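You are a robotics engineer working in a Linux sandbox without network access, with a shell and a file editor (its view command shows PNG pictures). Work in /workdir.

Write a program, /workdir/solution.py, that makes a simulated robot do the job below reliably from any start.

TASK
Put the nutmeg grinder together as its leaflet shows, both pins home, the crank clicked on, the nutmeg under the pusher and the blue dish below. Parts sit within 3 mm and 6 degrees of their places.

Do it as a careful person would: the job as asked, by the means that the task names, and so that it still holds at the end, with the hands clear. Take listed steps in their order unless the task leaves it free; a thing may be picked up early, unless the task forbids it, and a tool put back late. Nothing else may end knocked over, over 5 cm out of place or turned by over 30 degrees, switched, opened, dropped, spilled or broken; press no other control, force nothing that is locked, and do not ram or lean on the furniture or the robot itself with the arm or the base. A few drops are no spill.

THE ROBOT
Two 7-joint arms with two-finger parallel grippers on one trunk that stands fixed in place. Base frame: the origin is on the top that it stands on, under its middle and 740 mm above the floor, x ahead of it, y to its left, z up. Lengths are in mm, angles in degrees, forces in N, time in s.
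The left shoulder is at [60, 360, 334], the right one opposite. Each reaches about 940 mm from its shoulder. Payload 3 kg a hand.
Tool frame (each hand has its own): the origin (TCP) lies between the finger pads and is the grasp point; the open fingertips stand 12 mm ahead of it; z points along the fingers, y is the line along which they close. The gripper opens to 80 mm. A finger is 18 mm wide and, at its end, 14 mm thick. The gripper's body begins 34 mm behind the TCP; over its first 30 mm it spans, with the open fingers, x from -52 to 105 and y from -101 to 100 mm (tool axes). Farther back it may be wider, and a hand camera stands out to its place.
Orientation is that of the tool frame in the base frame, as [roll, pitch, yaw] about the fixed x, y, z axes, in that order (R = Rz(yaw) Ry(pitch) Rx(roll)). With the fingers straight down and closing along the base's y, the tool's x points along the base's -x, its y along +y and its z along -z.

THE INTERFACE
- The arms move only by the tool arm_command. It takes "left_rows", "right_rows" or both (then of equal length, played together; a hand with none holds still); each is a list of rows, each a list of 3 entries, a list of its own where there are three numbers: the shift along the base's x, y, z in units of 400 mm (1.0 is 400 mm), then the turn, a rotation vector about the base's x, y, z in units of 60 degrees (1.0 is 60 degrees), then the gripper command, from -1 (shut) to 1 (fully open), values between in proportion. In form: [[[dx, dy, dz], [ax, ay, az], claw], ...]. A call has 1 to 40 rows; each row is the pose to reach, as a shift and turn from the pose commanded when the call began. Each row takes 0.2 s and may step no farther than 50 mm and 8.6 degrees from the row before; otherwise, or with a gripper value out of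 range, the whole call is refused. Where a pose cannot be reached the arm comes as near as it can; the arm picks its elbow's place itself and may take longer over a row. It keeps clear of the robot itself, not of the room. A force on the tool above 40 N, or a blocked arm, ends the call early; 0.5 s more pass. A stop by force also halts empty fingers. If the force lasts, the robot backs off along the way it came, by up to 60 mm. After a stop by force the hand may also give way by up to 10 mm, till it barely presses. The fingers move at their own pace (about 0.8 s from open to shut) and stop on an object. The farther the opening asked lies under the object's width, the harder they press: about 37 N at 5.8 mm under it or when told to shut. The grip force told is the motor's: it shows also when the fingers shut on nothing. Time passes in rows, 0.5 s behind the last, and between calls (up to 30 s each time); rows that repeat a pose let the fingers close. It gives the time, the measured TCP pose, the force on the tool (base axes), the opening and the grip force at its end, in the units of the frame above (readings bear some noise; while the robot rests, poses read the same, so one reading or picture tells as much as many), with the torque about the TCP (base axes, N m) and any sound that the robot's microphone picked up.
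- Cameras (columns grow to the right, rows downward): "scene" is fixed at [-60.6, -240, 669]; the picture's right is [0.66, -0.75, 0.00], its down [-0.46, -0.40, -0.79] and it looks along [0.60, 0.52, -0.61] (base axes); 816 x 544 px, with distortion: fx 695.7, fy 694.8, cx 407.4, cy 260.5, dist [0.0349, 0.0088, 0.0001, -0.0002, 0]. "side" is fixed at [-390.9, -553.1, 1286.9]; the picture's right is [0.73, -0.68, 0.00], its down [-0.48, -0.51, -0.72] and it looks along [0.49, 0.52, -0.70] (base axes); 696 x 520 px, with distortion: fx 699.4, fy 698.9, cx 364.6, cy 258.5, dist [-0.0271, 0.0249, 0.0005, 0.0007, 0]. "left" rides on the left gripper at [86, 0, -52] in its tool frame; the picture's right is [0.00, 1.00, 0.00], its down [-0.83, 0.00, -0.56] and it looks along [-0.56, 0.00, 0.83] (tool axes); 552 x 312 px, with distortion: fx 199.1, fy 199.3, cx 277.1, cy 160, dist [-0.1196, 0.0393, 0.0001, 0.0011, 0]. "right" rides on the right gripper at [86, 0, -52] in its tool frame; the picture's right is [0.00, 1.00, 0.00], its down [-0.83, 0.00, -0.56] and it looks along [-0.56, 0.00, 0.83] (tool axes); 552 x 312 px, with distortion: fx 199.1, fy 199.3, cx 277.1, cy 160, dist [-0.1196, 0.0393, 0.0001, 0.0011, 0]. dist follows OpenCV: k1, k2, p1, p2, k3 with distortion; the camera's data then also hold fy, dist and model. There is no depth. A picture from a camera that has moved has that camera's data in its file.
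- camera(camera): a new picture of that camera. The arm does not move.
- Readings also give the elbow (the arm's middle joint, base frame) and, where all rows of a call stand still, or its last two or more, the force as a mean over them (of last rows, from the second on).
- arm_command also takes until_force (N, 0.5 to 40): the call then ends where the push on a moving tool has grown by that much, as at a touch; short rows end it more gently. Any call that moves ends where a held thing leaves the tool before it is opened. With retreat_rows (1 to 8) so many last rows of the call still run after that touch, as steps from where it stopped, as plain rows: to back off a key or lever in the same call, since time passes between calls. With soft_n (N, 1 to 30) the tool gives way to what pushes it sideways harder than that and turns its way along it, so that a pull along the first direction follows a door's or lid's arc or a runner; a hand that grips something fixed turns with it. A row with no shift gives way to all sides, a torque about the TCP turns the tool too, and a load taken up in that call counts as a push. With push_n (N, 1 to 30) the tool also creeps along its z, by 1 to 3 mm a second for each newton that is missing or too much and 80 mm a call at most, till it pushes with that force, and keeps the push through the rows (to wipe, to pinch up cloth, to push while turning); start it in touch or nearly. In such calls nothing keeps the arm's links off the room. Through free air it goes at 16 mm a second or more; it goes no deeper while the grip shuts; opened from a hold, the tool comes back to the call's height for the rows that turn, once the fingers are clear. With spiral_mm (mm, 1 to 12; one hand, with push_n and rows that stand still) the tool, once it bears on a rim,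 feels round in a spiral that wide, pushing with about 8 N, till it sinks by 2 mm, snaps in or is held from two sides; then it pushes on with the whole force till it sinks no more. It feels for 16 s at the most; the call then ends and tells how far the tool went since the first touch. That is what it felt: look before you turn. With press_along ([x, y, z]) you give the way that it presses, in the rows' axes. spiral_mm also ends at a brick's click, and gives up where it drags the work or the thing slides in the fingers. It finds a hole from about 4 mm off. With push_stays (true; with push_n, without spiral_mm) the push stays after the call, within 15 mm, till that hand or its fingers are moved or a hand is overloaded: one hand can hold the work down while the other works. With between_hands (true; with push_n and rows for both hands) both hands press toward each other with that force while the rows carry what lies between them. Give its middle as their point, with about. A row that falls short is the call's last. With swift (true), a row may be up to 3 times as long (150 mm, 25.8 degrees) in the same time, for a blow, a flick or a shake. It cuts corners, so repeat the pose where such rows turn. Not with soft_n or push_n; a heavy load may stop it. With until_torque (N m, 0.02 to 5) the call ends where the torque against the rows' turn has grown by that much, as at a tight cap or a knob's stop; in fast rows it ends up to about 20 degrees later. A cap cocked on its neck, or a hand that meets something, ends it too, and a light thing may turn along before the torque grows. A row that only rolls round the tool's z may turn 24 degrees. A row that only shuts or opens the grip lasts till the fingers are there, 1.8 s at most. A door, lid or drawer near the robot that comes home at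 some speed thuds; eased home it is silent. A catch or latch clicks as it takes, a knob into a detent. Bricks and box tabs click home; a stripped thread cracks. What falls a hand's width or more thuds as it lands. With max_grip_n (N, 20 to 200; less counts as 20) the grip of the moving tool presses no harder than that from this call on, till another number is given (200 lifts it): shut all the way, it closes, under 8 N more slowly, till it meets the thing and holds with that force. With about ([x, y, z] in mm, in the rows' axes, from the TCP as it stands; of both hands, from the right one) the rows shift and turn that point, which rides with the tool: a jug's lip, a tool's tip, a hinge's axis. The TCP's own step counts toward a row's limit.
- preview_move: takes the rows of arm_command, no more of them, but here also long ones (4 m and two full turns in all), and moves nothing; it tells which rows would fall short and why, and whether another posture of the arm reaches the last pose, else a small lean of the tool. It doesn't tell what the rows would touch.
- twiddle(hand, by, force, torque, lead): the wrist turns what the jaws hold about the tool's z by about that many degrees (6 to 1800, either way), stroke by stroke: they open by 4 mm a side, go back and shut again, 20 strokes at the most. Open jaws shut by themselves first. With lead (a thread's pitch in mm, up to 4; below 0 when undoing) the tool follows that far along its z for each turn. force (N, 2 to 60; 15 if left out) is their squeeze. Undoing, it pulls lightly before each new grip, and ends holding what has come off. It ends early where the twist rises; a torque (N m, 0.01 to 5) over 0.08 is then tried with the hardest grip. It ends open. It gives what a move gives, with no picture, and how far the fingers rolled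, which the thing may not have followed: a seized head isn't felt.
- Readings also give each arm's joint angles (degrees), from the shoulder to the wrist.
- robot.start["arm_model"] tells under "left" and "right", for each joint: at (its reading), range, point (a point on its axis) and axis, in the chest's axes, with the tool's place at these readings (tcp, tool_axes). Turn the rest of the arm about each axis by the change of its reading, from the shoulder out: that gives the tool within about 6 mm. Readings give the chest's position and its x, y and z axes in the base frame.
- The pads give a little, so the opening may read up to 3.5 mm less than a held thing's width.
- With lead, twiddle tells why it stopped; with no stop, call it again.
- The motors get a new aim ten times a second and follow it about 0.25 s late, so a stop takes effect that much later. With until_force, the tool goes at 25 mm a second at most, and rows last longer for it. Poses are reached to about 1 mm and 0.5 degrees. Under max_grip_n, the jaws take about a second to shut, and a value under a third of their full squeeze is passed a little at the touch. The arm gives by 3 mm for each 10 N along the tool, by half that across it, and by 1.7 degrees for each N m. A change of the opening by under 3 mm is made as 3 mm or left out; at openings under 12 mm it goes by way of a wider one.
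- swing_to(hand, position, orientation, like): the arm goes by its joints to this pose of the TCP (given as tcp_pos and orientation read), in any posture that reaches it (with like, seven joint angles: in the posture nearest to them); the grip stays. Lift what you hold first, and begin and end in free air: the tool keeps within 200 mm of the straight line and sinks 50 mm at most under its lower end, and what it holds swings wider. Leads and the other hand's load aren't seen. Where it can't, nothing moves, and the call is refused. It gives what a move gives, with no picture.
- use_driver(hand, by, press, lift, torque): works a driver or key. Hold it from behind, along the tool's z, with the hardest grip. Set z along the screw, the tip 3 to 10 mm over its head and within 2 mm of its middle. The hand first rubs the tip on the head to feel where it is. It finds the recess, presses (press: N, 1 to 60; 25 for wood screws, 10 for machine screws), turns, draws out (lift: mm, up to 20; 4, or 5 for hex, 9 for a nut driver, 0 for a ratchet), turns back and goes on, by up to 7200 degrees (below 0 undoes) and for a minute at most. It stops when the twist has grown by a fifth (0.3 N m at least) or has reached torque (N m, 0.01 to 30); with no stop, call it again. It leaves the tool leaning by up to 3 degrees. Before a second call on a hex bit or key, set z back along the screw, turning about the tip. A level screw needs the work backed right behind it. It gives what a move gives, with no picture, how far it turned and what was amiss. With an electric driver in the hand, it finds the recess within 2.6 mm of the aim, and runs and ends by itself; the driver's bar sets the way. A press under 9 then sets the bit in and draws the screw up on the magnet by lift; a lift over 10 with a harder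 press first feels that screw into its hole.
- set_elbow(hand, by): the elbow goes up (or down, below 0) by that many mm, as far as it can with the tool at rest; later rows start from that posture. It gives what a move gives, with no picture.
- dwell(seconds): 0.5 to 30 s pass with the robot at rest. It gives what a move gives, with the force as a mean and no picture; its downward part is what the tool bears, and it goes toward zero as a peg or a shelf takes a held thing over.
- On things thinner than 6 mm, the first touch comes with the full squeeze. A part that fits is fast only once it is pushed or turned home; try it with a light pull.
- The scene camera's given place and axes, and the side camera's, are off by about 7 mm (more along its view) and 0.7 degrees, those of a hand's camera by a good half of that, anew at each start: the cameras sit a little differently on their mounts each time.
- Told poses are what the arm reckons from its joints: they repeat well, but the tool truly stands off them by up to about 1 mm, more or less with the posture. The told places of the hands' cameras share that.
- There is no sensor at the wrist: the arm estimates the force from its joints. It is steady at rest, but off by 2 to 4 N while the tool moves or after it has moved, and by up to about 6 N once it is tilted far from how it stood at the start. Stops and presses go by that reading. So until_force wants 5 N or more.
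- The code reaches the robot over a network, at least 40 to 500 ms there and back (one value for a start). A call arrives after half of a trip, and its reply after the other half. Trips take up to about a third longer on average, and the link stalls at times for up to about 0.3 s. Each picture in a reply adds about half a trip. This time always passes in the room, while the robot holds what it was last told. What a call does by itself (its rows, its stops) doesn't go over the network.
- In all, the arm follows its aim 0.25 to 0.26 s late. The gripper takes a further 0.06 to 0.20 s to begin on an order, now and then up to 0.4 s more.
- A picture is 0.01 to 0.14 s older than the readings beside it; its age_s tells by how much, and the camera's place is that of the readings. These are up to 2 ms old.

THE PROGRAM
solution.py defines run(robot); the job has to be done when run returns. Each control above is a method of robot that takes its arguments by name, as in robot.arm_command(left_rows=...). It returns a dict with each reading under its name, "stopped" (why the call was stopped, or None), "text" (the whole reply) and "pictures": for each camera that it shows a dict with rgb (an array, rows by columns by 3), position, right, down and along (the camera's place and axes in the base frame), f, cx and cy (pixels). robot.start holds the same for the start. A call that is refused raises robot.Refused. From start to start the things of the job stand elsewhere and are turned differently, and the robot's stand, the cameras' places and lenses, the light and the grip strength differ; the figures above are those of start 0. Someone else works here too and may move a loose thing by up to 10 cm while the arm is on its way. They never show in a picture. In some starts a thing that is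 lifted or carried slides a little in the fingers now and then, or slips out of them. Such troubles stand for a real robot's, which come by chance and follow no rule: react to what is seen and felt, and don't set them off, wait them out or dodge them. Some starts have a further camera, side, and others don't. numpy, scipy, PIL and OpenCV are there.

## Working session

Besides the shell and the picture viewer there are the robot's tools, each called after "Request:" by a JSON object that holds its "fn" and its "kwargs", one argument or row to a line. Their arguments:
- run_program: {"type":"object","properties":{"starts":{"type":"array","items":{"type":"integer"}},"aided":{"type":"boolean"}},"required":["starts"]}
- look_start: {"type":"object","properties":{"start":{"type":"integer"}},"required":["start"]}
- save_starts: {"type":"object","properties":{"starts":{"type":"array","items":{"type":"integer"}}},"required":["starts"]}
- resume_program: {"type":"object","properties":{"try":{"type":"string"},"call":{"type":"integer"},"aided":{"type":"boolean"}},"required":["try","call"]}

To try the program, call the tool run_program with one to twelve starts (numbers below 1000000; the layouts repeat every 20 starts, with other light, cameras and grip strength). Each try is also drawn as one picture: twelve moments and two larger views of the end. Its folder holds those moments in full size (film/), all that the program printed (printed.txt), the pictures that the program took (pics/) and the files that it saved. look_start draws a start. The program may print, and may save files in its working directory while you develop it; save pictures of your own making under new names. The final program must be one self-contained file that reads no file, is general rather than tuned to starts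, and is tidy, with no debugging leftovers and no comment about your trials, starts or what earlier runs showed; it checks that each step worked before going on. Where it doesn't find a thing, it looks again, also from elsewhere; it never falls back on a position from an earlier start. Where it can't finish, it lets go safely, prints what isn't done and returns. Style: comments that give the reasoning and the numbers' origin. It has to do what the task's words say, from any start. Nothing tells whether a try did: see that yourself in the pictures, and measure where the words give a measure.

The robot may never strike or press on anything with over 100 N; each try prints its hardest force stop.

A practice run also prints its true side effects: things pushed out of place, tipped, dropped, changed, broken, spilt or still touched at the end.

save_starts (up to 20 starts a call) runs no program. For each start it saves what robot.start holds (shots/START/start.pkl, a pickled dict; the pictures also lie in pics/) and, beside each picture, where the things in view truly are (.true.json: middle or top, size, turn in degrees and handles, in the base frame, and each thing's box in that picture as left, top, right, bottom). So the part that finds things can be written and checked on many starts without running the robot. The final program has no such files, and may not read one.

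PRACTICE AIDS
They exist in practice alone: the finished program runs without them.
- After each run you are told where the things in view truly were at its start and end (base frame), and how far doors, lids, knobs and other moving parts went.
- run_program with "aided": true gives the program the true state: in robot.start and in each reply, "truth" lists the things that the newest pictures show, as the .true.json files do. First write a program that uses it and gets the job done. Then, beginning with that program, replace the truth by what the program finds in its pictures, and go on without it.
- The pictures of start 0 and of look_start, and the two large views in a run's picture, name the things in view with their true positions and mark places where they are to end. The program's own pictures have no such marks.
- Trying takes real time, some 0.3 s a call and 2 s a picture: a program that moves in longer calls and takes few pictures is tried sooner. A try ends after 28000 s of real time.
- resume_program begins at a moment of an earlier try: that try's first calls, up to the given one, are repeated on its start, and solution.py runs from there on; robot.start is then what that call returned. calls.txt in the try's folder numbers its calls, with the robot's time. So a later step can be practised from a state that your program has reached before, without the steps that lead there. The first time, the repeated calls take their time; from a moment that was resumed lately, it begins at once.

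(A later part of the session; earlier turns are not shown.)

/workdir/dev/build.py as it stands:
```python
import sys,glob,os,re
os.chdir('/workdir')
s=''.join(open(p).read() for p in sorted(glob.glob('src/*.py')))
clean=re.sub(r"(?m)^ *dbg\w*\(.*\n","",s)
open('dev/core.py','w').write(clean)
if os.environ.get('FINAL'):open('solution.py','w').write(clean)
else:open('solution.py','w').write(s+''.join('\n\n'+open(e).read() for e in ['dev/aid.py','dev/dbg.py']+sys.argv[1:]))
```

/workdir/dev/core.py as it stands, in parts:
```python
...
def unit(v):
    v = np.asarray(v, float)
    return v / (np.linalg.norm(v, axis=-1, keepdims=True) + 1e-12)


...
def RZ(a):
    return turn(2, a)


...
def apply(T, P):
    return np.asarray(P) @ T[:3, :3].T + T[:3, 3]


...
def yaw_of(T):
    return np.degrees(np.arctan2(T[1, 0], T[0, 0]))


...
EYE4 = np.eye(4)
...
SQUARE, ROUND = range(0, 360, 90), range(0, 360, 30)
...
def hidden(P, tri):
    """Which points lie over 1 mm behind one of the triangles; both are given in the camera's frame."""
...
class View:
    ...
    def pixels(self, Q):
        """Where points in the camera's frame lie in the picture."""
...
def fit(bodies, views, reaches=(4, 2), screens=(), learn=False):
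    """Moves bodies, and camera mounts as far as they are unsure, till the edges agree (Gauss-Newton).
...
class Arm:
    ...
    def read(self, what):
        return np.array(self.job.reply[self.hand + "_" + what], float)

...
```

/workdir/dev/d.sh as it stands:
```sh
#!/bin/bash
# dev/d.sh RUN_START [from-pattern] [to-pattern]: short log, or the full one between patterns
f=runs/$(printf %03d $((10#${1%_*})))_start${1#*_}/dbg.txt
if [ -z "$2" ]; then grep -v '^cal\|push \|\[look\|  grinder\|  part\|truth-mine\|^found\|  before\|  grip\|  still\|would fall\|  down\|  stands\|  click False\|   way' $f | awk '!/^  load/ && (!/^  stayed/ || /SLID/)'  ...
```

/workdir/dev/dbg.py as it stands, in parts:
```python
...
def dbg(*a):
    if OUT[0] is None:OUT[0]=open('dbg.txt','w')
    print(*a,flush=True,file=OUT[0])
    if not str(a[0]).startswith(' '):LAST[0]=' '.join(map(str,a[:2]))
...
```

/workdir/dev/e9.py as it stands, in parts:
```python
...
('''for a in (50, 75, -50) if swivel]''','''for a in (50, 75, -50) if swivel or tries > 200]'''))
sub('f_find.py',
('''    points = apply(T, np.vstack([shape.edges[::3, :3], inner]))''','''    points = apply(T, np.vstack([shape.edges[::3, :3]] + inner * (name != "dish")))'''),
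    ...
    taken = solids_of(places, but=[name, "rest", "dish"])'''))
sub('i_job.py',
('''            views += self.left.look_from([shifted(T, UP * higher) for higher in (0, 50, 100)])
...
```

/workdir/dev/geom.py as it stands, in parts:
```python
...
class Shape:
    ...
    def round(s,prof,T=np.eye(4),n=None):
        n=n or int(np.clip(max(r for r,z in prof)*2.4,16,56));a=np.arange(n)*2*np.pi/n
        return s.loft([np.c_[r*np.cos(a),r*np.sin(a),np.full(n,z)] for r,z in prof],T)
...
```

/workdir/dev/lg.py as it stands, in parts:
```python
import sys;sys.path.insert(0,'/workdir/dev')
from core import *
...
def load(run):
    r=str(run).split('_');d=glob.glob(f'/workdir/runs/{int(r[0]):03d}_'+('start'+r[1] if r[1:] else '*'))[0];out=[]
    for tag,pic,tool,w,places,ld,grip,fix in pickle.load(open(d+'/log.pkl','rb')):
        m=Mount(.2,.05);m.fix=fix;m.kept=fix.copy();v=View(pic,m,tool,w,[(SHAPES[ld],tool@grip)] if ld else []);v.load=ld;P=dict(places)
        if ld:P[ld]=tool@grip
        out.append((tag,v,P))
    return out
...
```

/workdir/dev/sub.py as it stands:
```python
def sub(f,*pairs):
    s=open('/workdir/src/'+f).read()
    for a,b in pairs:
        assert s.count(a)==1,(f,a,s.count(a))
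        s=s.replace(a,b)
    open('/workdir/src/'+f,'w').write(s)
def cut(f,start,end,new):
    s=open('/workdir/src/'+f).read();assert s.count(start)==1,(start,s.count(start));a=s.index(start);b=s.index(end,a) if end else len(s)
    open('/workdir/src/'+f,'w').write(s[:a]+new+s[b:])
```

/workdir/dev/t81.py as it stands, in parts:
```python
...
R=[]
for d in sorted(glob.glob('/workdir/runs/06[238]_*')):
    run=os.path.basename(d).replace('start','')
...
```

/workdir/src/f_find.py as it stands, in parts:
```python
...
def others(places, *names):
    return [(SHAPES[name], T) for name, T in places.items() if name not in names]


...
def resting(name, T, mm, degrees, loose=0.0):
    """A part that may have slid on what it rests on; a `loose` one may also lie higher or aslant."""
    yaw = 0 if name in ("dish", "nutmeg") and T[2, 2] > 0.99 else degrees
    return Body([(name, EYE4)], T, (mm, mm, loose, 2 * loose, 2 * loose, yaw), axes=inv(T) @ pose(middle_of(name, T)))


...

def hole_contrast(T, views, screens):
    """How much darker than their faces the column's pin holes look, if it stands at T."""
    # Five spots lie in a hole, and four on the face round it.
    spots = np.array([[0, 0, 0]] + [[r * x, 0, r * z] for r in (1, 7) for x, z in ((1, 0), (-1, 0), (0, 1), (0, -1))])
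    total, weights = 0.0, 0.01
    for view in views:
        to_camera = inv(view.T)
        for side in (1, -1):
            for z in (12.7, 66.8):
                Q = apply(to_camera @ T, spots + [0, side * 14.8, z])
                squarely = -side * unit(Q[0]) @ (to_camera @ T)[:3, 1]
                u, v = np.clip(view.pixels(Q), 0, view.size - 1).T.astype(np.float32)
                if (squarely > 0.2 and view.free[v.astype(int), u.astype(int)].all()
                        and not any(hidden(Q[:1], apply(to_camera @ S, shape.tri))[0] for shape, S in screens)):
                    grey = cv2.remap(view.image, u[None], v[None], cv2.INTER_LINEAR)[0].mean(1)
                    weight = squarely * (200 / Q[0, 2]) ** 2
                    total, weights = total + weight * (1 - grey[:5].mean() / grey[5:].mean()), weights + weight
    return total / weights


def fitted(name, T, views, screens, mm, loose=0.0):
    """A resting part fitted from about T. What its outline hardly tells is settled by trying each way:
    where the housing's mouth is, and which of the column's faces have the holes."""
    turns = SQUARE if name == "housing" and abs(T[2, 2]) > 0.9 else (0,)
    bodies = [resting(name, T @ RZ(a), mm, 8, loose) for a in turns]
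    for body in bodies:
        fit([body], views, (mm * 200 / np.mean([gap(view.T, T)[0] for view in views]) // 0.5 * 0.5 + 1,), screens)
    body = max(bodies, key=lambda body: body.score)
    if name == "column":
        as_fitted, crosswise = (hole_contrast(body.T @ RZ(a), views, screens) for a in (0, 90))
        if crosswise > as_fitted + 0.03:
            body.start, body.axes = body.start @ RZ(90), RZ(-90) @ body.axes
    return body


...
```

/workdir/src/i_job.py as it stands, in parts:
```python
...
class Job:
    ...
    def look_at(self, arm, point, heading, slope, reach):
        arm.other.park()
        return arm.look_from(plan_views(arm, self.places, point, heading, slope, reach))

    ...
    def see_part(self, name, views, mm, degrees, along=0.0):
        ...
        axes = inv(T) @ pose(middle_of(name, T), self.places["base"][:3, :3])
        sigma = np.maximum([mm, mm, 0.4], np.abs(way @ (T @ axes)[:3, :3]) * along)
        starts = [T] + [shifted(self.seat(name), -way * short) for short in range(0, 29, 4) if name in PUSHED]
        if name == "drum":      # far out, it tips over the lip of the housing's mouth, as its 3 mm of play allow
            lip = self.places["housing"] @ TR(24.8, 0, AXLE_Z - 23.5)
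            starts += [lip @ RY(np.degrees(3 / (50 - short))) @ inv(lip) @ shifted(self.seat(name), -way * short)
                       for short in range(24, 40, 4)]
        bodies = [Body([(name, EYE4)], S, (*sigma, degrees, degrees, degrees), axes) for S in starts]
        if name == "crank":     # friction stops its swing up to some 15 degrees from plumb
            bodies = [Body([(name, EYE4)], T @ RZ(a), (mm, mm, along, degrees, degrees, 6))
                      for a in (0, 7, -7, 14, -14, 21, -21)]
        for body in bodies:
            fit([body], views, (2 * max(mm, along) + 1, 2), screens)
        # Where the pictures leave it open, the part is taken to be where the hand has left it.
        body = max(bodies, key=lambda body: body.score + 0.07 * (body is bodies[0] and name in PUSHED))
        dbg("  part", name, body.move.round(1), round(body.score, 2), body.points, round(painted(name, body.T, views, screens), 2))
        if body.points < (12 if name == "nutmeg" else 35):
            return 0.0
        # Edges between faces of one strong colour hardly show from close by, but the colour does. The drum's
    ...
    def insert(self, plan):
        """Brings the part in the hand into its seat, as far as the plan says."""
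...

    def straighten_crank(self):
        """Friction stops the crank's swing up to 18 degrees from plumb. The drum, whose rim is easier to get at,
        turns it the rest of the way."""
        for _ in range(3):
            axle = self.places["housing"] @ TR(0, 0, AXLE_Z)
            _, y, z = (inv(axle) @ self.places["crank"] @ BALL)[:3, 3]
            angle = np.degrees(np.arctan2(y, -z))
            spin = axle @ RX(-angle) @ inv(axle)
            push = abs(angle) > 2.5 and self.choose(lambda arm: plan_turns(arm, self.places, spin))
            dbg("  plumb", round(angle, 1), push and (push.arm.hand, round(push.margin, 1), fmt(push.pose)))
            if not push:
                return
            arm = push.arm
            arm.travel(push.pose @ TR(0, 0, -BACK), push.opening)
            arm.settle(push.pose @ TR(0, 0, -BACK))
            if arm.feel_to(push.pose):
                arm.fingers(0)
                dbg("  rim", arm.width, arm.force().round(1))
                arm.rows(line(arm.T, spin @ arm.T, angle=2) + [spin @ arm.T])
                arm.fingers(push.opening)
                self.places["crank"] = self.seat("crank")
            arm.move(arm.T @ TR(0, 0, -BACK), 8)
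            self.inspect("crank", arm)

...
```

View /workdir/runs/068_start67/film.png

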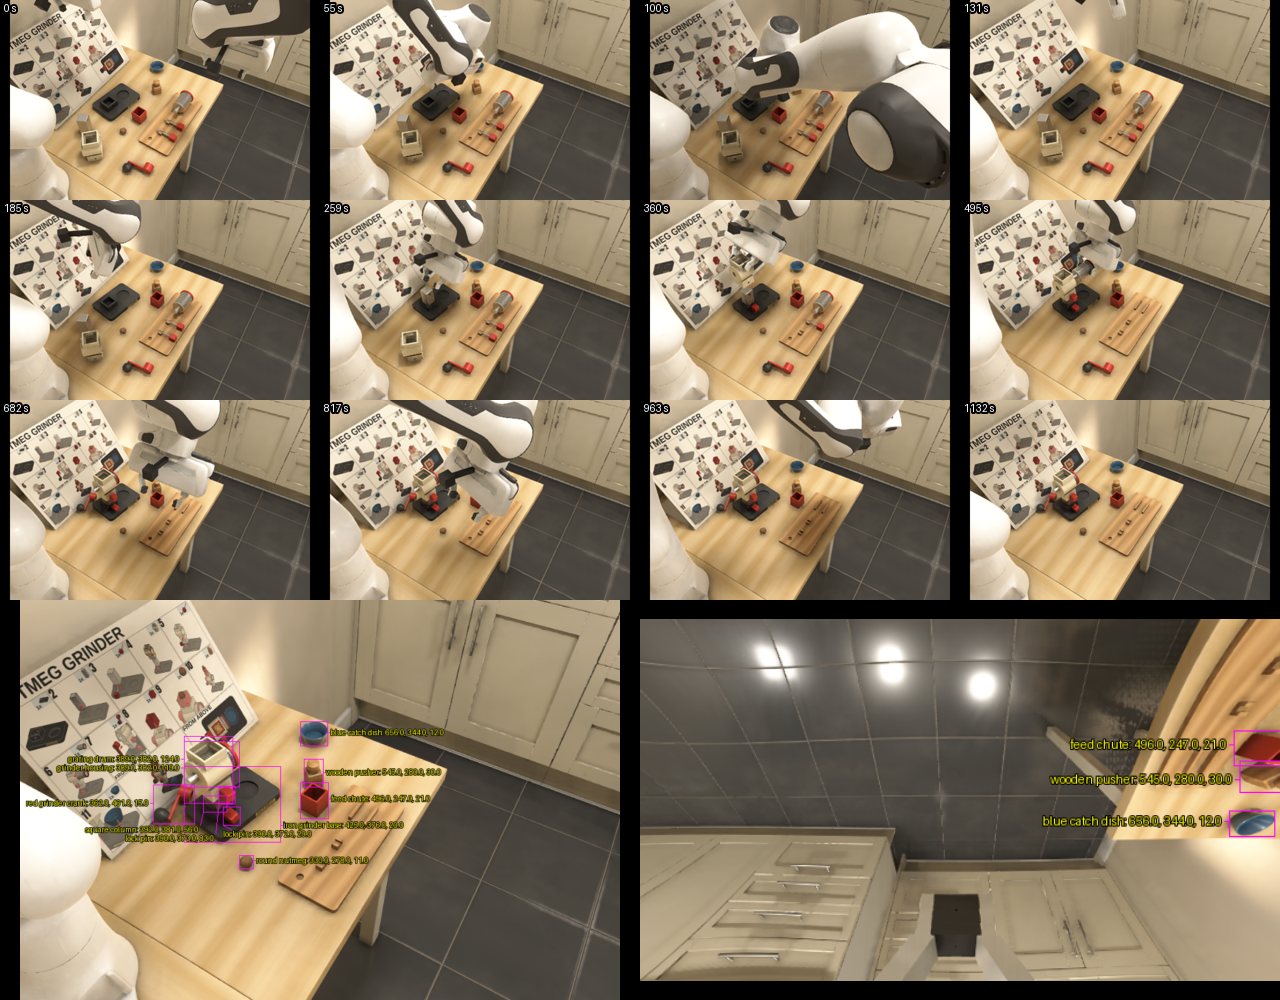

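```bash
cd /workdir; dev/d.sh 68_67 | cut -c1-700 | head -40; cat src/h_plan.py
```

```text
 |  swing [ 14. -23.   0. 144.   0.  58.  14.] [ 1. -0. -1.  0. -0.  0.  0.] [0.2 0. ] 4.3 |  swing [ -5. -22.  -0. 112.   4.  50.  83.] [-0.  0.  0. -0.  0.  0.  0.] [0.2 0.2] 71.7 |  swing [ 14. -23.   0. 144.   0.  58.  14.] [-0. -0.  0.  0.  0. -0. -0.] [0.5 0.1] 124.1
take chute left 3.8 0
MISSED chute 161 0.26
TROUBLE making room the chute is not where it was set down 76
locate chute [(0.59, [496.0, 247.0, 21.0]), (0.33, [495.0, 246.0, 18.0]), (0.15, [264.0, 143.0, 18.0]), (0.14, [462.0, 248.0, 18.0])] | close [496. 247.  21.] 3 (0.74, [496.0, 247.0, 21.0])
refound chute [495.6, 247.0, 0.0] [-0.0, 0.0, -4.6]
take column left 8.0 0 | peck 0 True 21.1 | peck 1 True -0.1 | seen column 0.68 [0.8 0.2 0.1] 259.4
done column [0.8 0.2 0.1] 259.4
take pin1 left 3.4 0 | peck 0 True 0.1 | seen pin1 0.6 [0.  0.2 0.2] 301.8 | pushed left 0.4 6.9 from 2.0 | seen pin1 0.0 [0. 0. 0.] 330.9 | seen pin1 0.55 [0.9 0.2 1. ] 333.4
done pin1 [0.9 0.2 1. ] 333.4
take housing left 8.0 0 | peck 0 True -0.4 | seen housing 0.62 [-0.5  0.1  0.8] 379.3
done housing [-0.5  0.1  0.8] 379.3
take pin2 left 5.6 8 | peck 0 False -0.1 | seen pin2 0.62 [9.9 0.3 1.1] 422.2 | pushed left 2.7 6.7 from 11.9 | seen pin2 0.25 [0. 0. 0.] 456.1 | seen pin2 0.46 [0.5 0.8 0.7] 459.2
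done pin2 [0.5 0.8 0.7] 459.2
take drum left 8.0 19 | peck 0 False -0.4 | seen drum 0.67 [18.6  0.   0.3] 506.1 | pushed left 8.7 7.0 from 20.6 | seen drum 0.57 [1.  0.1 0.4] 563.8
done drum [1.  0.1 0.4] 563.8 |  swing [ -5. -22.  -0. 112.   4.  50.  83.] [ 0.  0. -0. -0. -0.  0.  0.] [0.3 0.1] 573.6
take crank right 8.0 0 |  stop: arm_command stopped in row 16 (right hand): the held thing left the tool; the commanded pose is now the measured one
TROUBLE crank the crank slipped out of the fingers 413
locate crank [(0.47, [357.0, 460.0, 14.0]), (0.32, [358.0, 459.0, 17.0]), (0.32, [357.0, 460.0, 15.0]), (0.15, [450.0, 78.0, 14.0])] | close [357. 460.  14.] 3 (0.59, [357.0, 460.0, 15.0])
refound crank [388.4, 469.1, 19.0] [-105.4, 7.7, -159.3]
nudge crank None
TROUBLE crank the hands have no room for it 438
nudge crank None
TROUBLE crank the hands have no room for it 456
nudge crank None
TROUBLE crank the hands have no room for it 474
nudge crank None
TROUBLE crank the hands have no room for it 489
nudge crank None
TROUBLE crank the hands have no room for it 508
nudge crank None
TROUBLE crank the hands have no room for it 525
nudge crank None
TROUBLE crank the hands have no room for it 543
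nudge crank None
TROUBLE crank the hands have no room for it 561
nudge crank None
TROUBLE crank the hands have no room for it 578
nudge crank None
TROUBLE crank the hands have no room for it 594


# ---------------------------------------------------------------------------
# Planning: which hand takes a part how, and where the base has to stand for that
# ---------------------------------------------------------------------------

# The leaflet's steps 2 to 11: the part, what takes it, its pose on that, the way in, how deep it goes in,
# and how far short of home the hand may let go of it (a drum that sticks out farther tips in the housing's
# mouth). The pins come from the base's label side (-y).
Seat = namedtuple("Seat", "taker pose way depth shorts")
SEATS = {
    "column": Seat("base", TR(SOCKET_X, 0, 16), -UP, 23, (0,)),
    "pin1": Seat("base", TR(SOCKET_X, -22, 29) @ RX(-90), EYE4[1, :3], 49, (0, 8, 16)),
    "housing": Seat("column", TR(0, 0, 56.5), -UP, 23.5, (0,)),
    "pin2": Seat("housing", TR(0, -22, 10.5) @ RX(-90), EYE4[1, :3], 49, (0, 8, 16)),
    "drum": Seat("housing", TR(41, 0, AXLE_Z) @ RZ(180) @ RY(90), -EYE4[0, :3], 72, (19,)),
    "crank": Seat("housing", TR(-51.8, 0, AXLE_Z) @ RZ(90) @ RX(90), EYE4[0, :3], 17, (0,)),
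    "chute": Seat("housing", TR(0, 0, 81), -UP, 12, (0,)),
    "nutmeg": Seat("chute", TR(0, 0, -7.5), -UP, 50, (48,)),
    "pusher": Seat("chute", TR(0, 0, 13.5), -UP, 28.5, (11,)),
    "dish": Seat("base", TR(RECESS_X, 0, 12), -UP, 4, (0,)),
}
HANGING = TR(-51.8, 0, AXLE_Z) @ RY(90)     # the crank on the housing once it is let go
PUSHED = ("pin1", "pin2", "drum")           # these go the last of their way before the fingertips
BALL = TR(55.5, 0, -14)                     # the ball on the crank


def lean(heading, tilt):
    """The tool pointing down, turned about the upright, its fingers tilted toward its camera's side."""
    return RZ(heading) @ RY(tilt) @ DOWN


def grasps(frame, headings, width, best, ahead=0.0, most=65, cost=0):
    """Tool poses round a point of a part, which lies `ahead` of the TCP; the width there; what each costs."""
    return [(frame @ lean(heading, tilt) @ TR(0, 0, -ahead), width, cost + abs(tilt - best) / 15)
            for heading in headings for tilt in range(-most, most + 1, 5)]


# The points are high enough for the fingertips (12 to 15 mm under the TCP) to clear what is below.
GRASPS = {
    # Closing along the base, the pads bear its weight's lever; across it, it would swing between them.
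    "base": grasps(TR(SOCKET_X, 0, 32), (90, 270), 43.7, 0, most=20),
    "column": grasps(TR(0, 0, 70), SQUARE, 30, 10),
    "pin": grasps(RX(90) @ TR(0, -17.5, 8), (270,), 18, 35) + grasps(RX(90) @ TR(0, -17.5, 8), (90,), 18, -60),
    # The housing is taken by its collar or by its ends; where room is short, by one side of its ends.
    "housing": (grasps(TR(0, 0, 86), (0, 180), 45.2, 10) + grasps(TR(-2, 0, 79), (90, 270), 54, 10)
                + [grasp for y in (19, -19) for grasp in grasps(TR(-2, y, 71), (90, 270), 54, 0, most=15, cost=5)]),
    "drum": grasps(RY(-90) @ TR(17, 0, 1), (180,), 45.4, 35) + grasps(RY(-90) @ TR(17, 0, 1), (0,), 45.4, -20),
    # The crank is taken by its ball, with one finger's side against its arm (15.2 mm wide). Without that
    # backing it would turn in the fingers, and sit askew, when it is pressed on.
    "crank": [(RX(-90 * up) @ TR(55.5, up * (9.3 / np.cos(a) + 7.6 * np.tan(abs(a))), 0) @ lean(heading, np.degrees(a))
               @ TR(0, 0, -3.5), 27.6, abs(a * up * (180 - heading) / 90 - 0.2) * 4)
              for up in (1, -1) for heading in (90, 270) for a in np.radians(range(-42, 43, 6))],
    "chute": grasps(TR(0, 0, 32), SQUARE, 36, 5),
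    "nutmeg": grasps(TR(0, 0, 11), ROUND, 22, 0, 6, 30),
    # Held by its round knob, the pusher may turn in the fingers, so its square body is preferred.
    "pusher": grasps(TR(0, 0, 33), SQUARE, 27.5, 5) + grasps(TR(0, 0, 50), ROUND, 23, 5, 4, 50, cost=4),
    "dish": grasps(TR(0, 0, 23.4), ROUND, 56, -20, 7, 40),
}
GRASPS = {name: [grasp for grasp in sorted(table, key=lambda grasp: grasp[2])
                 if distance(placed(grasp[0][None], HAND), SHAPES[name].solids, table=False) > 0]
          for name, table in GRASPS.items()}


def pinches(point, width, axis):
    """Tool poses all round a point of a part, closing along its x, y or z (0, 1, 2). Near the table, the point
    has to lie toward the fingertips."""
    return [(TR(*point) @ (RZ(90), EYE4, RX(90))[axis] @ RY(angle) @ RZ(flip) @ TR(0, 0, -ahead), width, 3 + ahead / 8)
            for angle in range(0, 360, 10) for flip in (0, 180) for ahead in (0, 4, 8)]


# Just to be moved or stood up, a part can be taken wherever it has two faces in parallel.
PINCHES = {
    "base": [], "nutmeg": [],
    "column": [((0, 0, z), 30, axis) for z in (70, 50) for axis in (0, 1)],
    "pin": [((0, 0, -11), 18, 0), ((0, 0, 30), 6, 0)],
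    "housing": [((0, 0, z), width, axis) for z, width in ((86, 45.2), (10, 44)) for axis in (0, 1)]
    + [((-2, 0, z), 54, 0) for z in (79, 28)] + [((x, 0, AXLE_Z), 56.4, 1) for x in (14, -18)],
    "drum": [((0, 0, z), 45.4, 0) for z in (17, 36, 56)],
    "crank": [((0, 0, 11), 22, 2), ((55.5, 0, -11.6), 32.4, 2), ((0, 0, 11), 28, 1), ((0, 0, 16), 28, 0)]
    + [((55.5, 0, -14), 27.6, axis) for axis in (0, 1)],
    "chute": [((0, 0, z), 36, 0) for z in (32, 21)],
    "pusher": [((0, 0, z), 27.5, 0) for z in (30, 14)] + [((0, 0, 50), 23, 0)],
    "dish": [((0, 0, z), 56, 0) for z in (23.4, 18)],
}


def all_holds(name):
    """The grasps, and the pinches in which only the pads come near the part: poses, widths and costs."""
    solids = SHAPES[name].solids
    table = [hold for pinch in PINCHES[name] for hold in pinches(*pinch)
             if distance(placed(hold[0][None], np.vstack([HAND, finger_balls(hold[1] + 5)])), solids, table=False) > 0]
    return tuple(np.array(column) for column in zip(*GRASPS[name] + table))


HOLDS = {name: all_holds(name) for name in GRASPS}

GOOD = 8.0                  # mm of air, or degrees of joint room, beyond which more is no use
GAPE, SLACKEN = 20.0, 10.0  # how much wider than a part the fingers stand to take it, and to let it go
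BACK, LIFT = 40.0, 20.0     # mm of straight way before a grasp, and of straight lift after it

# Where a part is to be let go, the way in, the length of that way, and what this choice costs.
Goal = namedtuple("Goal", "pose way length cost seat short")
# `lying` is the part's pose as the grasp counts it.
Plan = namedtuple("Plan", "name worth margin arm grasp width lying goal")


def goals_for(name, places):
    seat = SEATS[name]
    way = places[seat.taker][:3, :3] @ seat.way
    # The crank goes on with its arm to either side, level or aslant; let go, it swings down.
    swung = [(side + a, abs(a) / 30) for a in (0, 20, -20, 40, -40, 60, -60) for side in (0, 180)]
    return [Goal(shifted(places[seat.taker] @ seat.pose @ RZ(a), -way * short), way, seat.depth - short,
                 cost + (short - seat.shorts[0]) / 4, seat.pose @ RZ(a), short)
            for a, cost in (swung if name == "crank" else [(0, 0)]) for short in seat.shorts]


def goal_on_table(T):
    return Goal(T, -UP, 0.0, 0.0, None, 0)


def entry(goal):
    """The shift from a goal to where the free move ends and the way in begins."""
    return -goal.way * (goal.length + 12) + UP * 5 * (goal.way[2] < -0.5)


def margins(arm, stages, width, solids, swivel=0):
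    """For each of many choices, the least margin over a move. Each stage is a stack of poses, and is joined
    to the first by a straight line."""
    least = np.where(stages[0][:, 2, 2] < -0.2, GOOD, -99.0)       # no hand gets under a part on a table
    for T in arm.barred:
        for poses in stages:
            alike = np.einsum("nij,ij->n", poses[:, :3, :3], T[:3, :3]) > 1 + 2 * np.cos(np.radians(7))
            least[alike & (np.linalg.norm(poses[:, :3, 3] - T[:3, 3], axis=1) < 15)] = -99
    postures = np.zeros((len(stages), len(least), 7))
    for q, poses in zip(postures, stages):
        k = np.nonzero(least > 0)[0]
        q[k], room = arm.chain.solve(poses[k], swivel)
        # On a straight line, the arm cannot change over to another posture of its forearm and wrist.
        steady = np.abs(q[k] - postures[0, k])[:, 3:].max(1, initial=0) < 40
        least[k] = np.minimum(least[k], np.where(steady, room - JOINT_ROOM + arm.daring, -99))
    # Fingers have to come close to things, so a millimetre there counts as four.
    for q in postures:
        k = np.nonzero(least > 0)[0]
        least[k] = np.minimum(least[k], arm.clearance(q[k], width, solids, far=GOOD, fingers=4) + arm.daring)
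    for poses in stages[1:] if len(least) else ():
        for part in np.linspace(0, 1, int(gap(stages[0][0], poses[0])[0] / 12) + 2)[1:-1]:
            k = np.nonzero(least > 0)[0]
            tool = stages[0][k] + part * (poses[k] - stages[0][k])
            least[k] = np.minimum(least[k], arm.hand_clearance(tool, width, solids, far=GOOD, fingers=4) + arm.daring)
    return least


def plan_takes(arm, T, width, solids):
    """For a stack of grasps, the margin, and the elbow's swivel that gives it; an odd posture counts a quarter."""
    stages = [T, T @ TR(0, 0, -BACK), TR(0, 0, LIFT) @ T]
    rated = np.array([margins(arm, stages, min(width + GAPE, 80), solids, swivel) / (4 if swivel else 1)
                      for swivel in arm.swivels])
    alone = distance(placed(T, finger_balls(width)), solids, 1, table=False) > 0     # nothing else between the fingers
    return np.where(alone, rated.max(0), -99), np.array(arm.swivels)[rated.argmax(0)]


def laid_out(name):
    """How a part has to lie to be put in: as at first, but the crank on either side."""
    return LYING[name][:1 + (name == "crank")]


def is_laid_out(name, T):
    """Whether a part lies so, flat on the table or as it did on the rest."""
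    levels = np.array([lying[2] for lying, _ in laid_out(name) + first_pose(name)])
    return (np.abs(alike_poses(name, T)[:, None, 2] - levels) < [0.06, 0.06, 0.06, 1]).all(2).any()


def aslant(T):
    """What grasps cost: a part is best taken with the fingers closing level, and not far from upright."""
    return 10 * np.abs(T[..., 2, 1]) + (1 + T[..., 2, 2])


def plan_move(arm, name, places, goals, enough=np.inf):
    """The best way for one hand to bring a part to one of the goals, or None. Cheap grasps are tried first.
    A part that has no place counts as lying wherever that suits the grasp."""
    if name in places and not is_laid_out(name, places[name]):
        return None
    table, alike = GRASPS[kind(name)], alike_poses(name, places[name]) if name in places else LYING[name][0][0][None]
    solids, best, known = solids_of(places, but=[name]) + arm.other.as_solids(arm.other.parked), None, {}
    for first in range(0, len(table), 24):
        G, widths, costs = (np.array(column) for column in zip(*table[first:first + 24]))
        if best and (best.worth >= GOOD - costs[0] or best.margin >= enough):
            break
        for width in set(widths):
            for goal in goals:
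                k = np.nonzero((widths == width) & (GOOD - costs - goal.cost > (best.worth if best else -99)))[0]
                T = goal.pose @ G[k]
                put = margins(arm, [T, pose(entry(goal)) @ T, T @ TR(0, 0, -BACK)], width + SLACKEN, solids)
                k, put = k[put > 0], put[put > 0]
                if not len(k):
                    continue
                T = (alike[:, None] @ G[k]).reshape(-1, 4, 4)
                # Symmetry brings the same tool pose up again and again, so each is rated once.
                keys = [S.round(2).tobytes() for S in T + 1000]
                new = list({key: i for i, key in enumerate(keys) if key not in known}.values())
                if new:
                    rated = (plan_takes(arm, T[new], width, solids)[0] if name in places else
                             distance(placed(T[new], HAND), [], GOOD))
                    known.update(zip([keys[i] for i in new], rated))
                margin = np.minimum(np.reshape([known[key] for key in keys], (len(alike), -1)), put)
                worth = np.where(margin > 0, margin - costs[k] - goal.cost - aslant(T).reshape(margin.shape), -99)
                i, j = np.unravel_index(worth.argmax(), worth.shape)
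                if worth[i, j] > (best.worth if best else -99):
                    best = Plan(name, worth[i, j], margin[i, j], arm, G[k[j]], width, alike[i], goal)
    return best
< truncated lines 252-301 >
...kstop(arm, passed, pushes):
    """Of the pushes on the drum, the best beside the arm that holds the crank and passes these postures."""
    postures = arm.other.chain.solve([push.pose for push in pushes])[0]
    solids = [solid for q in passed for solid in arm.as_solids(q)]
    air = arm.other.clearance(postures, ON_RIM, solids, far=GOOD) + arm.daring
    return best_of(push._replace(worth=push.worth - max(push.margin - a, 0), margin=min(push.margin, a))
                   for push, a in zip(pushes, air) if a > 0)


def built_up_to(name, places):
    """The places as they will be when it is this part's turn."""
    places = dict(places)
    for earlier, seat in list(SEATS.items())[:list(SEATS).index(name)]:
        places[earlier] = places[seat.taker] @ (HANGING if earlier == "crank" else seat.pose)
    return places


def with_push(plan, push):
    """A plan is only as good as the push that goes with it."""
    lost = push and max(plan.margin - push.margin, 0)
    return push and plan._replace(worth=plan.worth - lost, margin=plan.margin - lost)


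def plan_step(arms, name, places, enough=np.inf):
    """The best plan for one of the leaflet's steps, or None. The first arm, which stands in front of the
    work, is preferred."""
    best, goals = None, goals_for(name, places)
    for arm, cost in zip(arms, (0, 3)):
        pushes = plan_pushes(arm.other, "drum", places, 0) if name == "crank" else None
        for some in [goals] if pushes is None else [[goal] for goal in goals if pushes]:
            if best and (best.worth >= GOOD - cost - some[0].cost or best.margin >= enough):
                break
            plan = plan_move(arm, name, places, some, enough)
            if plan and pushes:
                T = plan.goal.pose @ plan.grasp
                plan = with_push(plan, backstop(arm, arm.chain.solve([T, shifted(T, entry(plan.goal))])[0], pushes))
            best = best_of([best, plan and plan._replace(worth=plan.worth - cost)])
    if best and name in PUSHED:
        pushes = [push for arm in arms for push in plan_pushes(arm, name, places, best.goal.short + 2)]
        return with_push(best, best_of(pushes))
    return best


LOOSE = ("column", "housing", "crank", "chute", "nutmeg", "pusher", "dish")     # these stand on the bare table
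HARDEST_FIRST = ("pin1", "pin2", "dish", "crank", "drum", "housing", "column", "chute", "pusher", "nutmeg")
UNDOABLE, ONE_MOVE = 50.0, 4.0      # what it costs if a step can't be done, and to move a part once more


def without(places, names):
    return {name: T for name, T in places.items() if name not in names}


def has_air(name, poses, places):
    return air_round(name, poses, places, 11) > 10


def table_corner(places):
    """The x and y to which the table surely reaches on its two open sides, ahead and to the right. Its edges run
    along the base's axes, and lie beyond the feet of the rest and the leaflet and the middles of the parts."""
    P = np.vstack([apply(T, SHAPES[name].tri.reshape(-1, 3) if name in ("rest", "leaflet") else np.zeros((1, 3)))
                   for name, T in places.items() if name in ("rest", "leaflet", *LOOSE)])
    return P[P[:, 2] < 12, 0].max(), P[P[:, 2] < 12, 1].min()


def table_spots(name, places, yaws, step, lying=EYE4):
    """Poses of a part all over the table before the leaflet, on a grid through its present place."""
    (x, y), (far, near) = np.round(places[name][:2, 3]) % step, table_corner(places)
    inset = {"base": 60, "drum": 45, "crank": 40, "pin": 35, "nutmeg": 60}.get(kind(name), 25)    # a nutmeg may roll
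    return np.array([TR(i, j, 0) @ RZ(yaw) @ lying for i in np.arange(x, far - inset, step) if i > 190
                     for j in np.arange(y, places["leaflet"][1, 3], step) if j > near + inset for yaw in yaws])


def lack(arms, names, places, floor=UNDOABLE, undoable=UNDOABLE):
    """What these steps lack of a fair margin, summed up. The sum ends once it has passed `floor`."""
    total = 0.0
    for name in sorted(names, key=HARDEST_FIRST.index):
        if total >= floor:
            break
        plan = plan_step(arms, name, built_up_to(name, places), enough=3)
        # The dish goes in close under the housing wherever the base stands.
        total += max((1 if name == "dish" else 3) - plan.margin, 0) if plan else undoable
    return total


def rate_holds(arm, name, T, places, among=True, taking=True):
    """For each hold on a part at T, the margin with which a hand takes it or lets it go, and the alike pose that
    gives this margin."""
    G, widths, _ = HOLDS[kind(name)]
    solids, alike = solids_of(places, but=[name]) + arm.other.as_solids(arm.other.parked), alike_poses(name, T)
    tool = alike[:, None] @ G
    usable = among & (np.abs(tool[..., 2, 1]) < 0.4) & (tool[..., 2, 2] < -0.2) & (tool[..., 2, 3] > 12)
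    margin = np.full(usable.shape, -99.0)
    for width in set(widths[usable.any(0)]):
        k = usable & (widths == width)
        # Symmetry brings the same tool pose up again and again, so each is rated once.
        _, first, again = np.unique((tool[k].reshape(-1, 16) + 1000).round(2), True, True, axis=0)
        S = tool[k][first]
        rated = (plan_takes(arm, S, width, solids)[0] if taking else
                 margins(arm, [S, TR(0, 0, 17) @ S, S @ TR(0, 0, -BACK)], width + SLACKEN, solids))
        margin[k] = rated[again.ravel()]
    best = (margin - aslant(tool) * (margin > 0) / 99).argmax(0)
    return margin[best, np.arange(len(G))], alike[best]


def plan_shifts(arms, name, spots, places):
    """Yields how a part is moved, for each of the spots on the table that it can be moved to."""
    G, widths, costs = HOLDS[kind(name)]
    takes = [(arm, *rate_holds(arm, name, places[name], places)) for arm in arms]
    for T in spots:
        for arm, take, lying in takes if has_air(name, T, places)[0] else ():
            put, there = rate_holds(arm, name, T, places, take > 0, False)
            margin = np.minimum(take, put)
            worth = np.where(margin > 0, margin - costs - aslant(lying @ G) - aslant(there @ G), -99)
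            k = worth.argmax()
            if margin[k] > 0:
                yield Plan(name, worth[k], margin[k], arm, G[k], widths[k], lying[k], goal_on_table(there[k]))
                break


def plan_shift(arms, name, T, places):
    return next(plan_shifts(arms, name, [T], places), None)


# Let go in these poses, a dish that lay upside down and a crank that lay on its hub fall over to the better.
TIPPING = {"dish": laid("dish", (RX(100), 360)), "crank": laid("crank", (RX(-110), 360), (RX(110), 360))}


def unease(arms, spots):
    """The left hand is most at ease some 450 mm from its shoulder."""
    return np.abs(np.linalg.norm(spots[:, :2, 3] - arms[0].chain.shoulder[:2], axis=1) - 450) / 3


def plan_stopover(arms, name, spots, goals, places):
    """No one hold brings the part to any of the goals. So it is first laid down, turned or tipped, on a roomy one
    of the spots, where it can be taken with a hold that does; if need be, twice."""
    roomy = []
    for T in spots[np.argsort(unease(arms, spots) - air_round(name, spots, without(places, ["rest"]), 90))]:
        if len(roomy) < 4 and all(gap(T, other)[0] > 80 for other in roomy):
            roomy.append(T)
    poses = np.array([pose(T[:3, 3] * [1, 1, 0]) @ RZ(yaw) @ lying for T in roomy
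                      for lying, period in LYING[name] + TIPPING.get(name, []) for yaw in range(0, period, 30)])
    poses = poses[has_air(name, poses, places)]
    rated = np.array([rate_holds(arms[0], name, T, places)[0] for T in poses])
    onward = np.max([rate_holds(arms[0], name, T, places, taking=False)[0] for T in goals], 0)
    for _ in range(2):
        worth = np.minimum(rated, onward).max(1)
        plan = next(plan_shifts(arms, name, poses[np.argsort(-worth)[:(worth > 0).sum()]], places), None)
        if plan:
            return plan
        onward = np.minimum(rated, worth[:, None]).max(0)
    return None


def plan_site(arms, places):
    """Where the base should stand, or None if it may stay. Drum and crank come from its two ends and the pins
    from its front, so the leaflet is best behind it. Loose parts can be cleared away, at a cost."""
    base, front, bare = places["base"], yaw_of(places["leaflet"]), without(places, LOOSE)
    sites = table_spots("base", places, front + np.arange(-45, 46, 15), 20)
    sites = sites[has_air("base", sites, bare)]
    costs = (ONE_MOVE * (1 + sum(~has_air("base", sites, {name: places[name]}) for name in LOOSE))
             + [gap(T, base)[0] / 100 + abs(wrap(yaw_of(T) - front)) / 30 for T in sites])
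    best, least = None, UNDOABLE
    for tries, (cost, T) in enumerate([(0.0, base)] + sorted(zip(costs, sites), key=lambda site: site[0])):
        if cost >= least - 1 or (tries > 60 and least < UNDOABLE):
            break
        cost += lack(arms, SEATS, {**bare, "base": T}, least - cost)
        if cost < least and (T is base or plan_shift(arms, "base", T, bare)):
            covered = [name for name in LOOSE if not has_air("base", T, {name: places[name]})[0]]
            cost += lack(arms, SEATS, {**without(places, covered), "base": T}, least - cost, ONE_MOVE)
            if cost < least:
                best, least = None if T is base else T, cost
    return best


def blockers(doable, places, loose):
    """The fewest loose parts that must go elsewhere for something to become doable; None if that won't do."""
    gone = list(loose)
    if not doable(without(places, gone)):
        return None
    for name in loose:
        if doable(without(places, set(gone) - {name})):
            gone.remove(name)
    return gone


def plan_aside(arms, doable, places, steps, site):
    """A move of a loose part that brings something nearer to being doable, and spoils none of the steps that
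    are left, for which the base will stand on `site`; or None."""
    gone = blockers(doable, places, sorted(steps, key=lambda name: name in LOOSE)) or []
    for name in gone:
        def can_be_taken(places):
            return any(rate_holds(arm, name, places[name], places)[0].max() > 0 for arm in arms)

        def can_follow(step, T):
            later = {**without(places, gone), name: T, "base": site}
            return lack(arms, [step], without(later, [name] if T is None else [])) < UNDOABLE

        def will_do(T):
            return (can_follow(name, T) and doable({**without(places, gone), name: T})
                    and all(can_follow(step, T) for step in kept))

        if not can_be_taken(places):
            plan = plan_aside(arms, can_be_taken, places, [step for step in steps if step != name], site)
            if plan:
                return plan
            continue
        spots = np.vstack([table_spots(name, places, range(0, period, 45), 30, lying)
                           for lying, period in laid_out(name)])
        spots = spots[has_air(name, spots, places) & has_air(name, spots, {"base": site})]
        # The tower needs 150 mm round it. A little chance keeps the tries from crowding on one place.
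        crowding = np.maximum(150 - np.linalg.norm(spots[:, :3, 3] - apply(site, [SOCKET_X, 0, 0]), axis=1), 0)
        costs = unease(arms, spots) + crowding + 60 * np.random.default_rng(0).random(len(spots))
        kept = [step for step in steps if step == name or can_follow(step, None)]
        spots = spots[np.argsort(costs)[:250]]
        plan = next((plan for plan in plan_shifts(arms, name, spots, places) if will_do(plan.goal.pose)), None)
        goals = [] if plan else list(islice(filter(will_do, spots), 8))
        plan = plan_stopover(arms, name, spots, goals, places) if goals else plan
        if plan:
            return plan
    return None


NUDGE = 70.0    # mm; so far from the tower, a hand gets at any part


def ways_out(arms, name, places):
    """The directions in which a part is free to slide, each with what it gains: room, and above all a hold."""
    T, (far, near) = places[name], table_corner(places)
    for way in RZ(np.arange(0, 360, 20))[:, :3, 0]:
        air = air_round(name, [shifted(T, way * k + UP) for k in (0, 20, 45, NUDGE)], places, 80)
        x, y, _ = middle_of(name, T) + way * NUDGE
        if air[1:].min() > min(air[0], 0) - 1 and x < far - 25 and y > near + 25:
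            there = shifted(T, way * NUDGE)
            margin = max(rate_holds(arm, name, there, places)[0].max() for arm in arms)
            yield way, air[-1] / 8 + (20 + 2 * margin if margin > 0 else -unease(arms, there[None])[0] / 2)


def plan_nudges(arm, name, places, ways):
    """How the shut fingers can slide a part in one of these directions. They come down 20 mm behind it, since their
    tips measure 17 mm from the middle to a corner, and pass 3 mm over the table, the rest or the base's plate."""
    T, pushes = places[name], []
    solids = solids_of(places, but=[name]) + arm.other.as_solids(arm.other.parked)
    middle = middle_of(name, T)
    points = apply(T, SHAPES[name].edges[:, :3]) - middle
    for way, gain in ways:
        behind = middle * [1, 1, 0] + way * ((points @ way)[np.abs(points @ np.cross(UP, way)) < 17].min() - 20)
        choices = [(pose(behind + UP * (floor + 3 + 9 * abs(np.sin(np.radians(tilt))))) @ lean(heading, tilt)
                    @ TR(0, 0, -12), floor / 4 + abs(tilt) / 30 - gain)
                   for floor in (0, 10, 16) if floor < middle[2] for heading in ROUND for tilt in range(-24, 68, 13)]
        S, costs = (np.array(column) for column in zip(*choices))
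        stages = [S, S @ TR(0, 0, -BACK), pose(way * (NUDGE + 5)) @ S, pose(way * (NUDGE + 5)) @ S @ TR(0, 0, -BACK)]
        margin = np.minimum(margins(arm, stages, 0, solids), margins(arm, stages[:2], 0, solids_of({name: T})))
        pushes += ranked(arm, S, costs, margin, 0, way)
    return pushes


# The hand camera in the tool frame, as the robot's description gives it.
CAMERA = TR(86, 0, -52) @ RY(-34) @ RZ(90)


def plan_views(arm, places, point, heading, slope, reach):
    """The best tool poses from which the camera sees a point, from about `reach` mm away, looking along `heading`
    and `slope` degrees downward. The point lies above the picture's middle, clear of the fingers."""
    choices = [(pose(point) @ RZ(heading + turned) @ RY(90 + min(slope + steeper, 90)) @ RZ(roll - 90)
                @ TR(0, 0, -reach - farther) @ RX(-10) @ inv(CAMERA),
                abs(turned) / 12 + steeper / 8 + farther / 25 + abs(roll) / 200)
               for turned in (0, -20, 20, -45, 45) for steeper in (0, 12, 25) for farther in (0, 40, 90)
               for roll in range(-180, 180, 45)]
    T, costs = (np.array(column) for column in zip(*choices))
    q, room = arm.chain.solve(T)
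    k = np.nonzero(room > JOINT_ROOM + 3)[0]
    solids = solids_of(places, but=[arm.load]) + arm.other.as_solids()
    air = arm.clearance(q[k], 80, solids, arm.load_balls(), 25)
    k, air = k[air > 10], air[air > 10]
    return T[k[np.argsort(costs[k] - air / 5)[:3]]]
```

```bash
cd /workdir; export OMP_NUM_THREADS=1 OPENBLAS_NUM_THREADS=1; python3 - <<'E'
import sys,re
sys.path.insert(0,'/workdir/dev')
from sub import *
s=open('src/f_find.py').read()
a=s.index('def hole_contrast');b=s.index('def fitted')
s=s[:a]+'''def hole_votes(T, views, screens):
    """How much speaks for the column's pin holes being where they would be at T; a blank face speaks against it.
    A hole's grey differs from its face's by 10 to 80 per cent, that of a blank spot by under 6."""
    # Five spots lie in a hole, and four on the face round it.
    spots = np.array([[0, 0, 0]] + [[r * x, 0, r * z] for r in (1, 7) for x, z in ((1, 0), (-1, 0), (0, 1), (0, -1))])
    votes = 0.0
    for view in views:
        to_camera = inv(view.T)
        for side in (1, -1):
            for z in (12.7, 66.8):
                Q = apply(to_camera @ T, spots + [0, side * 14.8, z])
                squarely = -side * unit(Q[0]) @ (to_camera @ T)[:3, 1]
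                u, v = np.clip(view.pixels(Q), 0, view.size - 1).T.astype(np.float32)
                if (squarely > 0.2 and view.free[v.astype(int), u.astype(int)].all()
                        and not any(hidden(Q[:1], apply(to_camera @ S, shape.tri))[0] for shape, S in screens)):
                    grey = cv2.remap(view.image, u[None], v[None], cv2.INTER_LINEAR)[0].mean(1)
                    contrast = abs(1 - grey[:5].mean() / grey[5:].mean())
                    votes += (squarely - 0.2) * (200 / Q[0, 2]) ** 2 * (min(contrast, 0.3) - 0.09)
    return votes


def hole_turn(T, views, screens):
    """The turn, none or a quarter, that brings a column at T to have its holes where the pictures show them."""
    return max((EYE4, RZ(90)), key=lambda turn: hole_votes(T @ turn, views, screens))


'''+s[b:]
open('src/f_find.py','w').write(s)
sub('f_find.py',("""        as_fitted, crosswise = (hole_contrast(body.T @ RZ(a), views, screens) for a in (0, 90))
        if crosswise > as_fitted + 0.03:
            body.start, body.axes = body.start @ RZ(90), RZ(-90) @ body.axes
""","""        turn = hole_turn(body.T, views, screens)
        body.start, body.axes = body.start @ turn, inv(turn) @ body.axes
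"""))
sub('i_job.py',("""        if name == "crank":
            self.straighten_crank()
""","""        if name == "column":
            self.see_holes()
        if name == "crank":
            self.straighten_crank()
"""),("""    def straighten_crank(self):
""","""    def see_holes(self):
        \"\"\"The column goes into its socket either way round, but the pins need its holes to face the front.\"\"\"
        T = self.places["column"]
        views = self.look_at(self.left, apply(T, [0, 0, 60]), yaw_of(self.places["base"]) + 90, 35, 150)
        dbg("  holes", len(views), [round(hole_votes(T @ RZ(a), views, others(self.places, "column")), 3) for a in (0, 90)])
        self.places["column"] = T @ hole_turn(T, views, others(self.places, "column"))

    def straighten_crank(self):
"""))
E
python3 dev/build.py; cd dev; cat > t82.py <<'E'
from lg import *
import os
for d in sorted(glob.glob('/workdir/runs/06[238]_*'))[int(sys.argv[1])::2]:
    run=os.path.basename(d).replace('start','')
    L=load(run)
    k=next(i for i,l in enumerate(L) if l[0].split(' ',1)[1].startswith('take'))
    P=L[k][2]
    V=[l[1] for l in L[:k-3]]
    for v in V:v.mount.fix=L[k-4][1].mount.fix.copy();v.mount.kept=v.mount.fix.copy()
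    s=run
    for W in (V[:6],V[6:-2]):
        s+=' | '+str([round(float(hole_votes(P['column']@RZ(a),W,others(P,'column'))),3) for a in (0,90)])
    sc=[]
    for a in SQUARE:
        b=resting('housing',P['housing']@RZ(a),4,8);fit([b],V[:6],(3,),others(P,'housing'));sc.append(round(float(b.score),2))
    print(s,sc,flush=True)
E
python3 t82.py 0 > /tmp/a.txt & python3 t82.py 1 > /tmp/b.txt; wait; sort /tmp/a.txt /tmp/b.txt; cd ..; grep -h -B3 "stop: .*force\|stop: .*40" runs/068_start{66,67,75}/dbg.txt | cut -c1-200
```

```text
062_41 | [0.084, -0.018] | [0.0, 0.0] [0.56, 0.5, 0.53, 0.46]
062_42 | [0.098, -0.037] | [0.0, 0.0] [0.56, 0.47, 0.52, 0.48]
062_43 | [0.015, -0.042] | [0.0, 0.0] [0.5, 0.44, 0.47, 0.46]
062_44 | [0.06, 0.0] | [0.0, 0.0] [0.58, 0.48, 0.49, 0.48]
062_45 | [0.041, -0.041] | [0.0, 0.0] [0.58, 0.5, 0.55, 0.49]
062_46 | [0.01, -0.037] | [0.0, 0.0] [0.62, 0.5, 0.51, 0.5]
062_47 | [0.111, -0.014] | [0.0, 0.0] [0.59, 0.5, 0.56, 0.51]
062_48 | [0.077, -0.034] | [0.0, 0.0] [0.59, 0.46, 0.48, 0.46]
062_49 | [0.005, -0.023] | [0.094, -0.173] [0.59, 0.49, 0.5, 0.47]
062_50 | [0.069, -0.019] | [0.0, 0.0] [0.62, 0.48, 0.53, 0.51]
062_51 | [0.012, -0.032] | [0.0, 0.0] [0.54, 0.45, 0.48, 0.48]
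062_52 | [0.071, -0.026] | [0.0, 0.0] [0.61, 0.47, 0.51, 0.48]
063_53 | [0.079, -0.005] | [0.0, 0.0] [0.56, 0.45, 0.5, 0.47]
063_54 | [0.041, -0.046] | [0.0, 0.0] [0.56, 0.47, 0.49, 0.48]
063_55 | [0.069, -0.012] | [0.0, 0.0] [0.58, 0.49, 0.48, 0.44]
063_56 | [0.088, -0.012] | [0.0, 0.0] [0.57, 0.47, 0.55, 0.51]
063_57 | [0.076, -0.019] | [0.0, 0.0] [0.59, 0.5, 0.51, 0.46]
063_58 | [0.014, -0.031] | [0.059, -0.061] [0.6, 0.49, 0.57, 0.49]
063_59 | [0.07, -0.02] | [0.0, 0.0] [0.57, 0.43, 0.47, 0.44]
063_60 | [0.071, -0.02] | [0.0, 0.0] [0.61, 0.51, 0.52, 0.53]
063_61 | [0.064, -0.019] | [0.0, 0.0] [0.55, 0.49, 0.52, 0.45]
063_62 | [0.108, -0.039] | [0.0, 0.0] [0.54, 0.46, 0.5, 0.47]
063_63 | [0.006, -0.043] | [0.0, 0.0] [0.53, 0.46, 0.5, 0.48]
063_64 | [0.054, -0.0] | [0.0, 0.0] [0.57, 0.47, 0.46, 0.46]
068_65 | [0.072, -0.054] | [0.0, 0.0] [0.59, 0.49, 0.55, 0.49]
068_66 | [0.0, -0.034] | [0.0, 0.0] [0.61, 0.48, 0.49, 0.46]
068_67 | [0.082, -0.015] | [0.0, 0.0] [0.6, 0.5, 0.57, 0.52]
068_68 | [-0.032, 0.085] | [-0.092, 0.0] [0.63, 0.48, 0.49, 0.49]
068_69 | [0.016, -0.023] | [0.0, 0.0] [0.58, 0.49, 0.49, 0.46]
068_70 | [0.073, -0.023] | [0.0, 0.0] [0.6, 0.43, 0.49, 0.49]
068_71 | [0.017, -0.032] | [0.0, 0.0] [0.56, 0.47, 0.51, 0.5]
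068_72 | [0.051, -0.023] | [0.0, 0.0] [0.6, 0.44, 0.49, 0.45]
068_73 | [0.088, -0.005] | [0.0, 0.0] [0.59, 0.5, 0.55, 0.51]
068_74 | [0.028, -0.042] | [0.096, -0.055] [0.57, 0.47, 0.51, 0.48]
068_75 | [0.092, -0.015] | [0.0, 0.0] [0.58, 0.49, 0.5, 0.47]
068_76 | [0.098, -0.017] | [0.0, 0.0] [0.59, 0.47, 0.55, 0.49]
  stayed 0.94 333 
  load base [-0.4 -0.3 -0.7 -0.  -0.2  0.2] 0.63 377 43.9
  down [419.8, 331.0, 0.8] [0.4, -0.1, -1.5] [ -0.7   2.4 -18. ]
   stop: arm_command stopped in row 1 (left hand): the force on the tool passed its limit at 40 N (the readings are from after the stop); the commanded pose is now the measured one
--
take base left 7.9 0 [410.7, 349.0, 32.0] [-180.0, -20.0, 91.7] -> [371.0, 350.0, 32.0] [-180.0, -20.0, 90.0]
  [look 11 call 54 t 131]
  before [ 0.4 -0.8  0.   0.   0.   0.1] 0.6 372
   stop: arm_command stopped in row 1 (left hand): the force on the tool passed its limit at 40 N (the readings are from after the stop); the commanded pose is now the measured one
```

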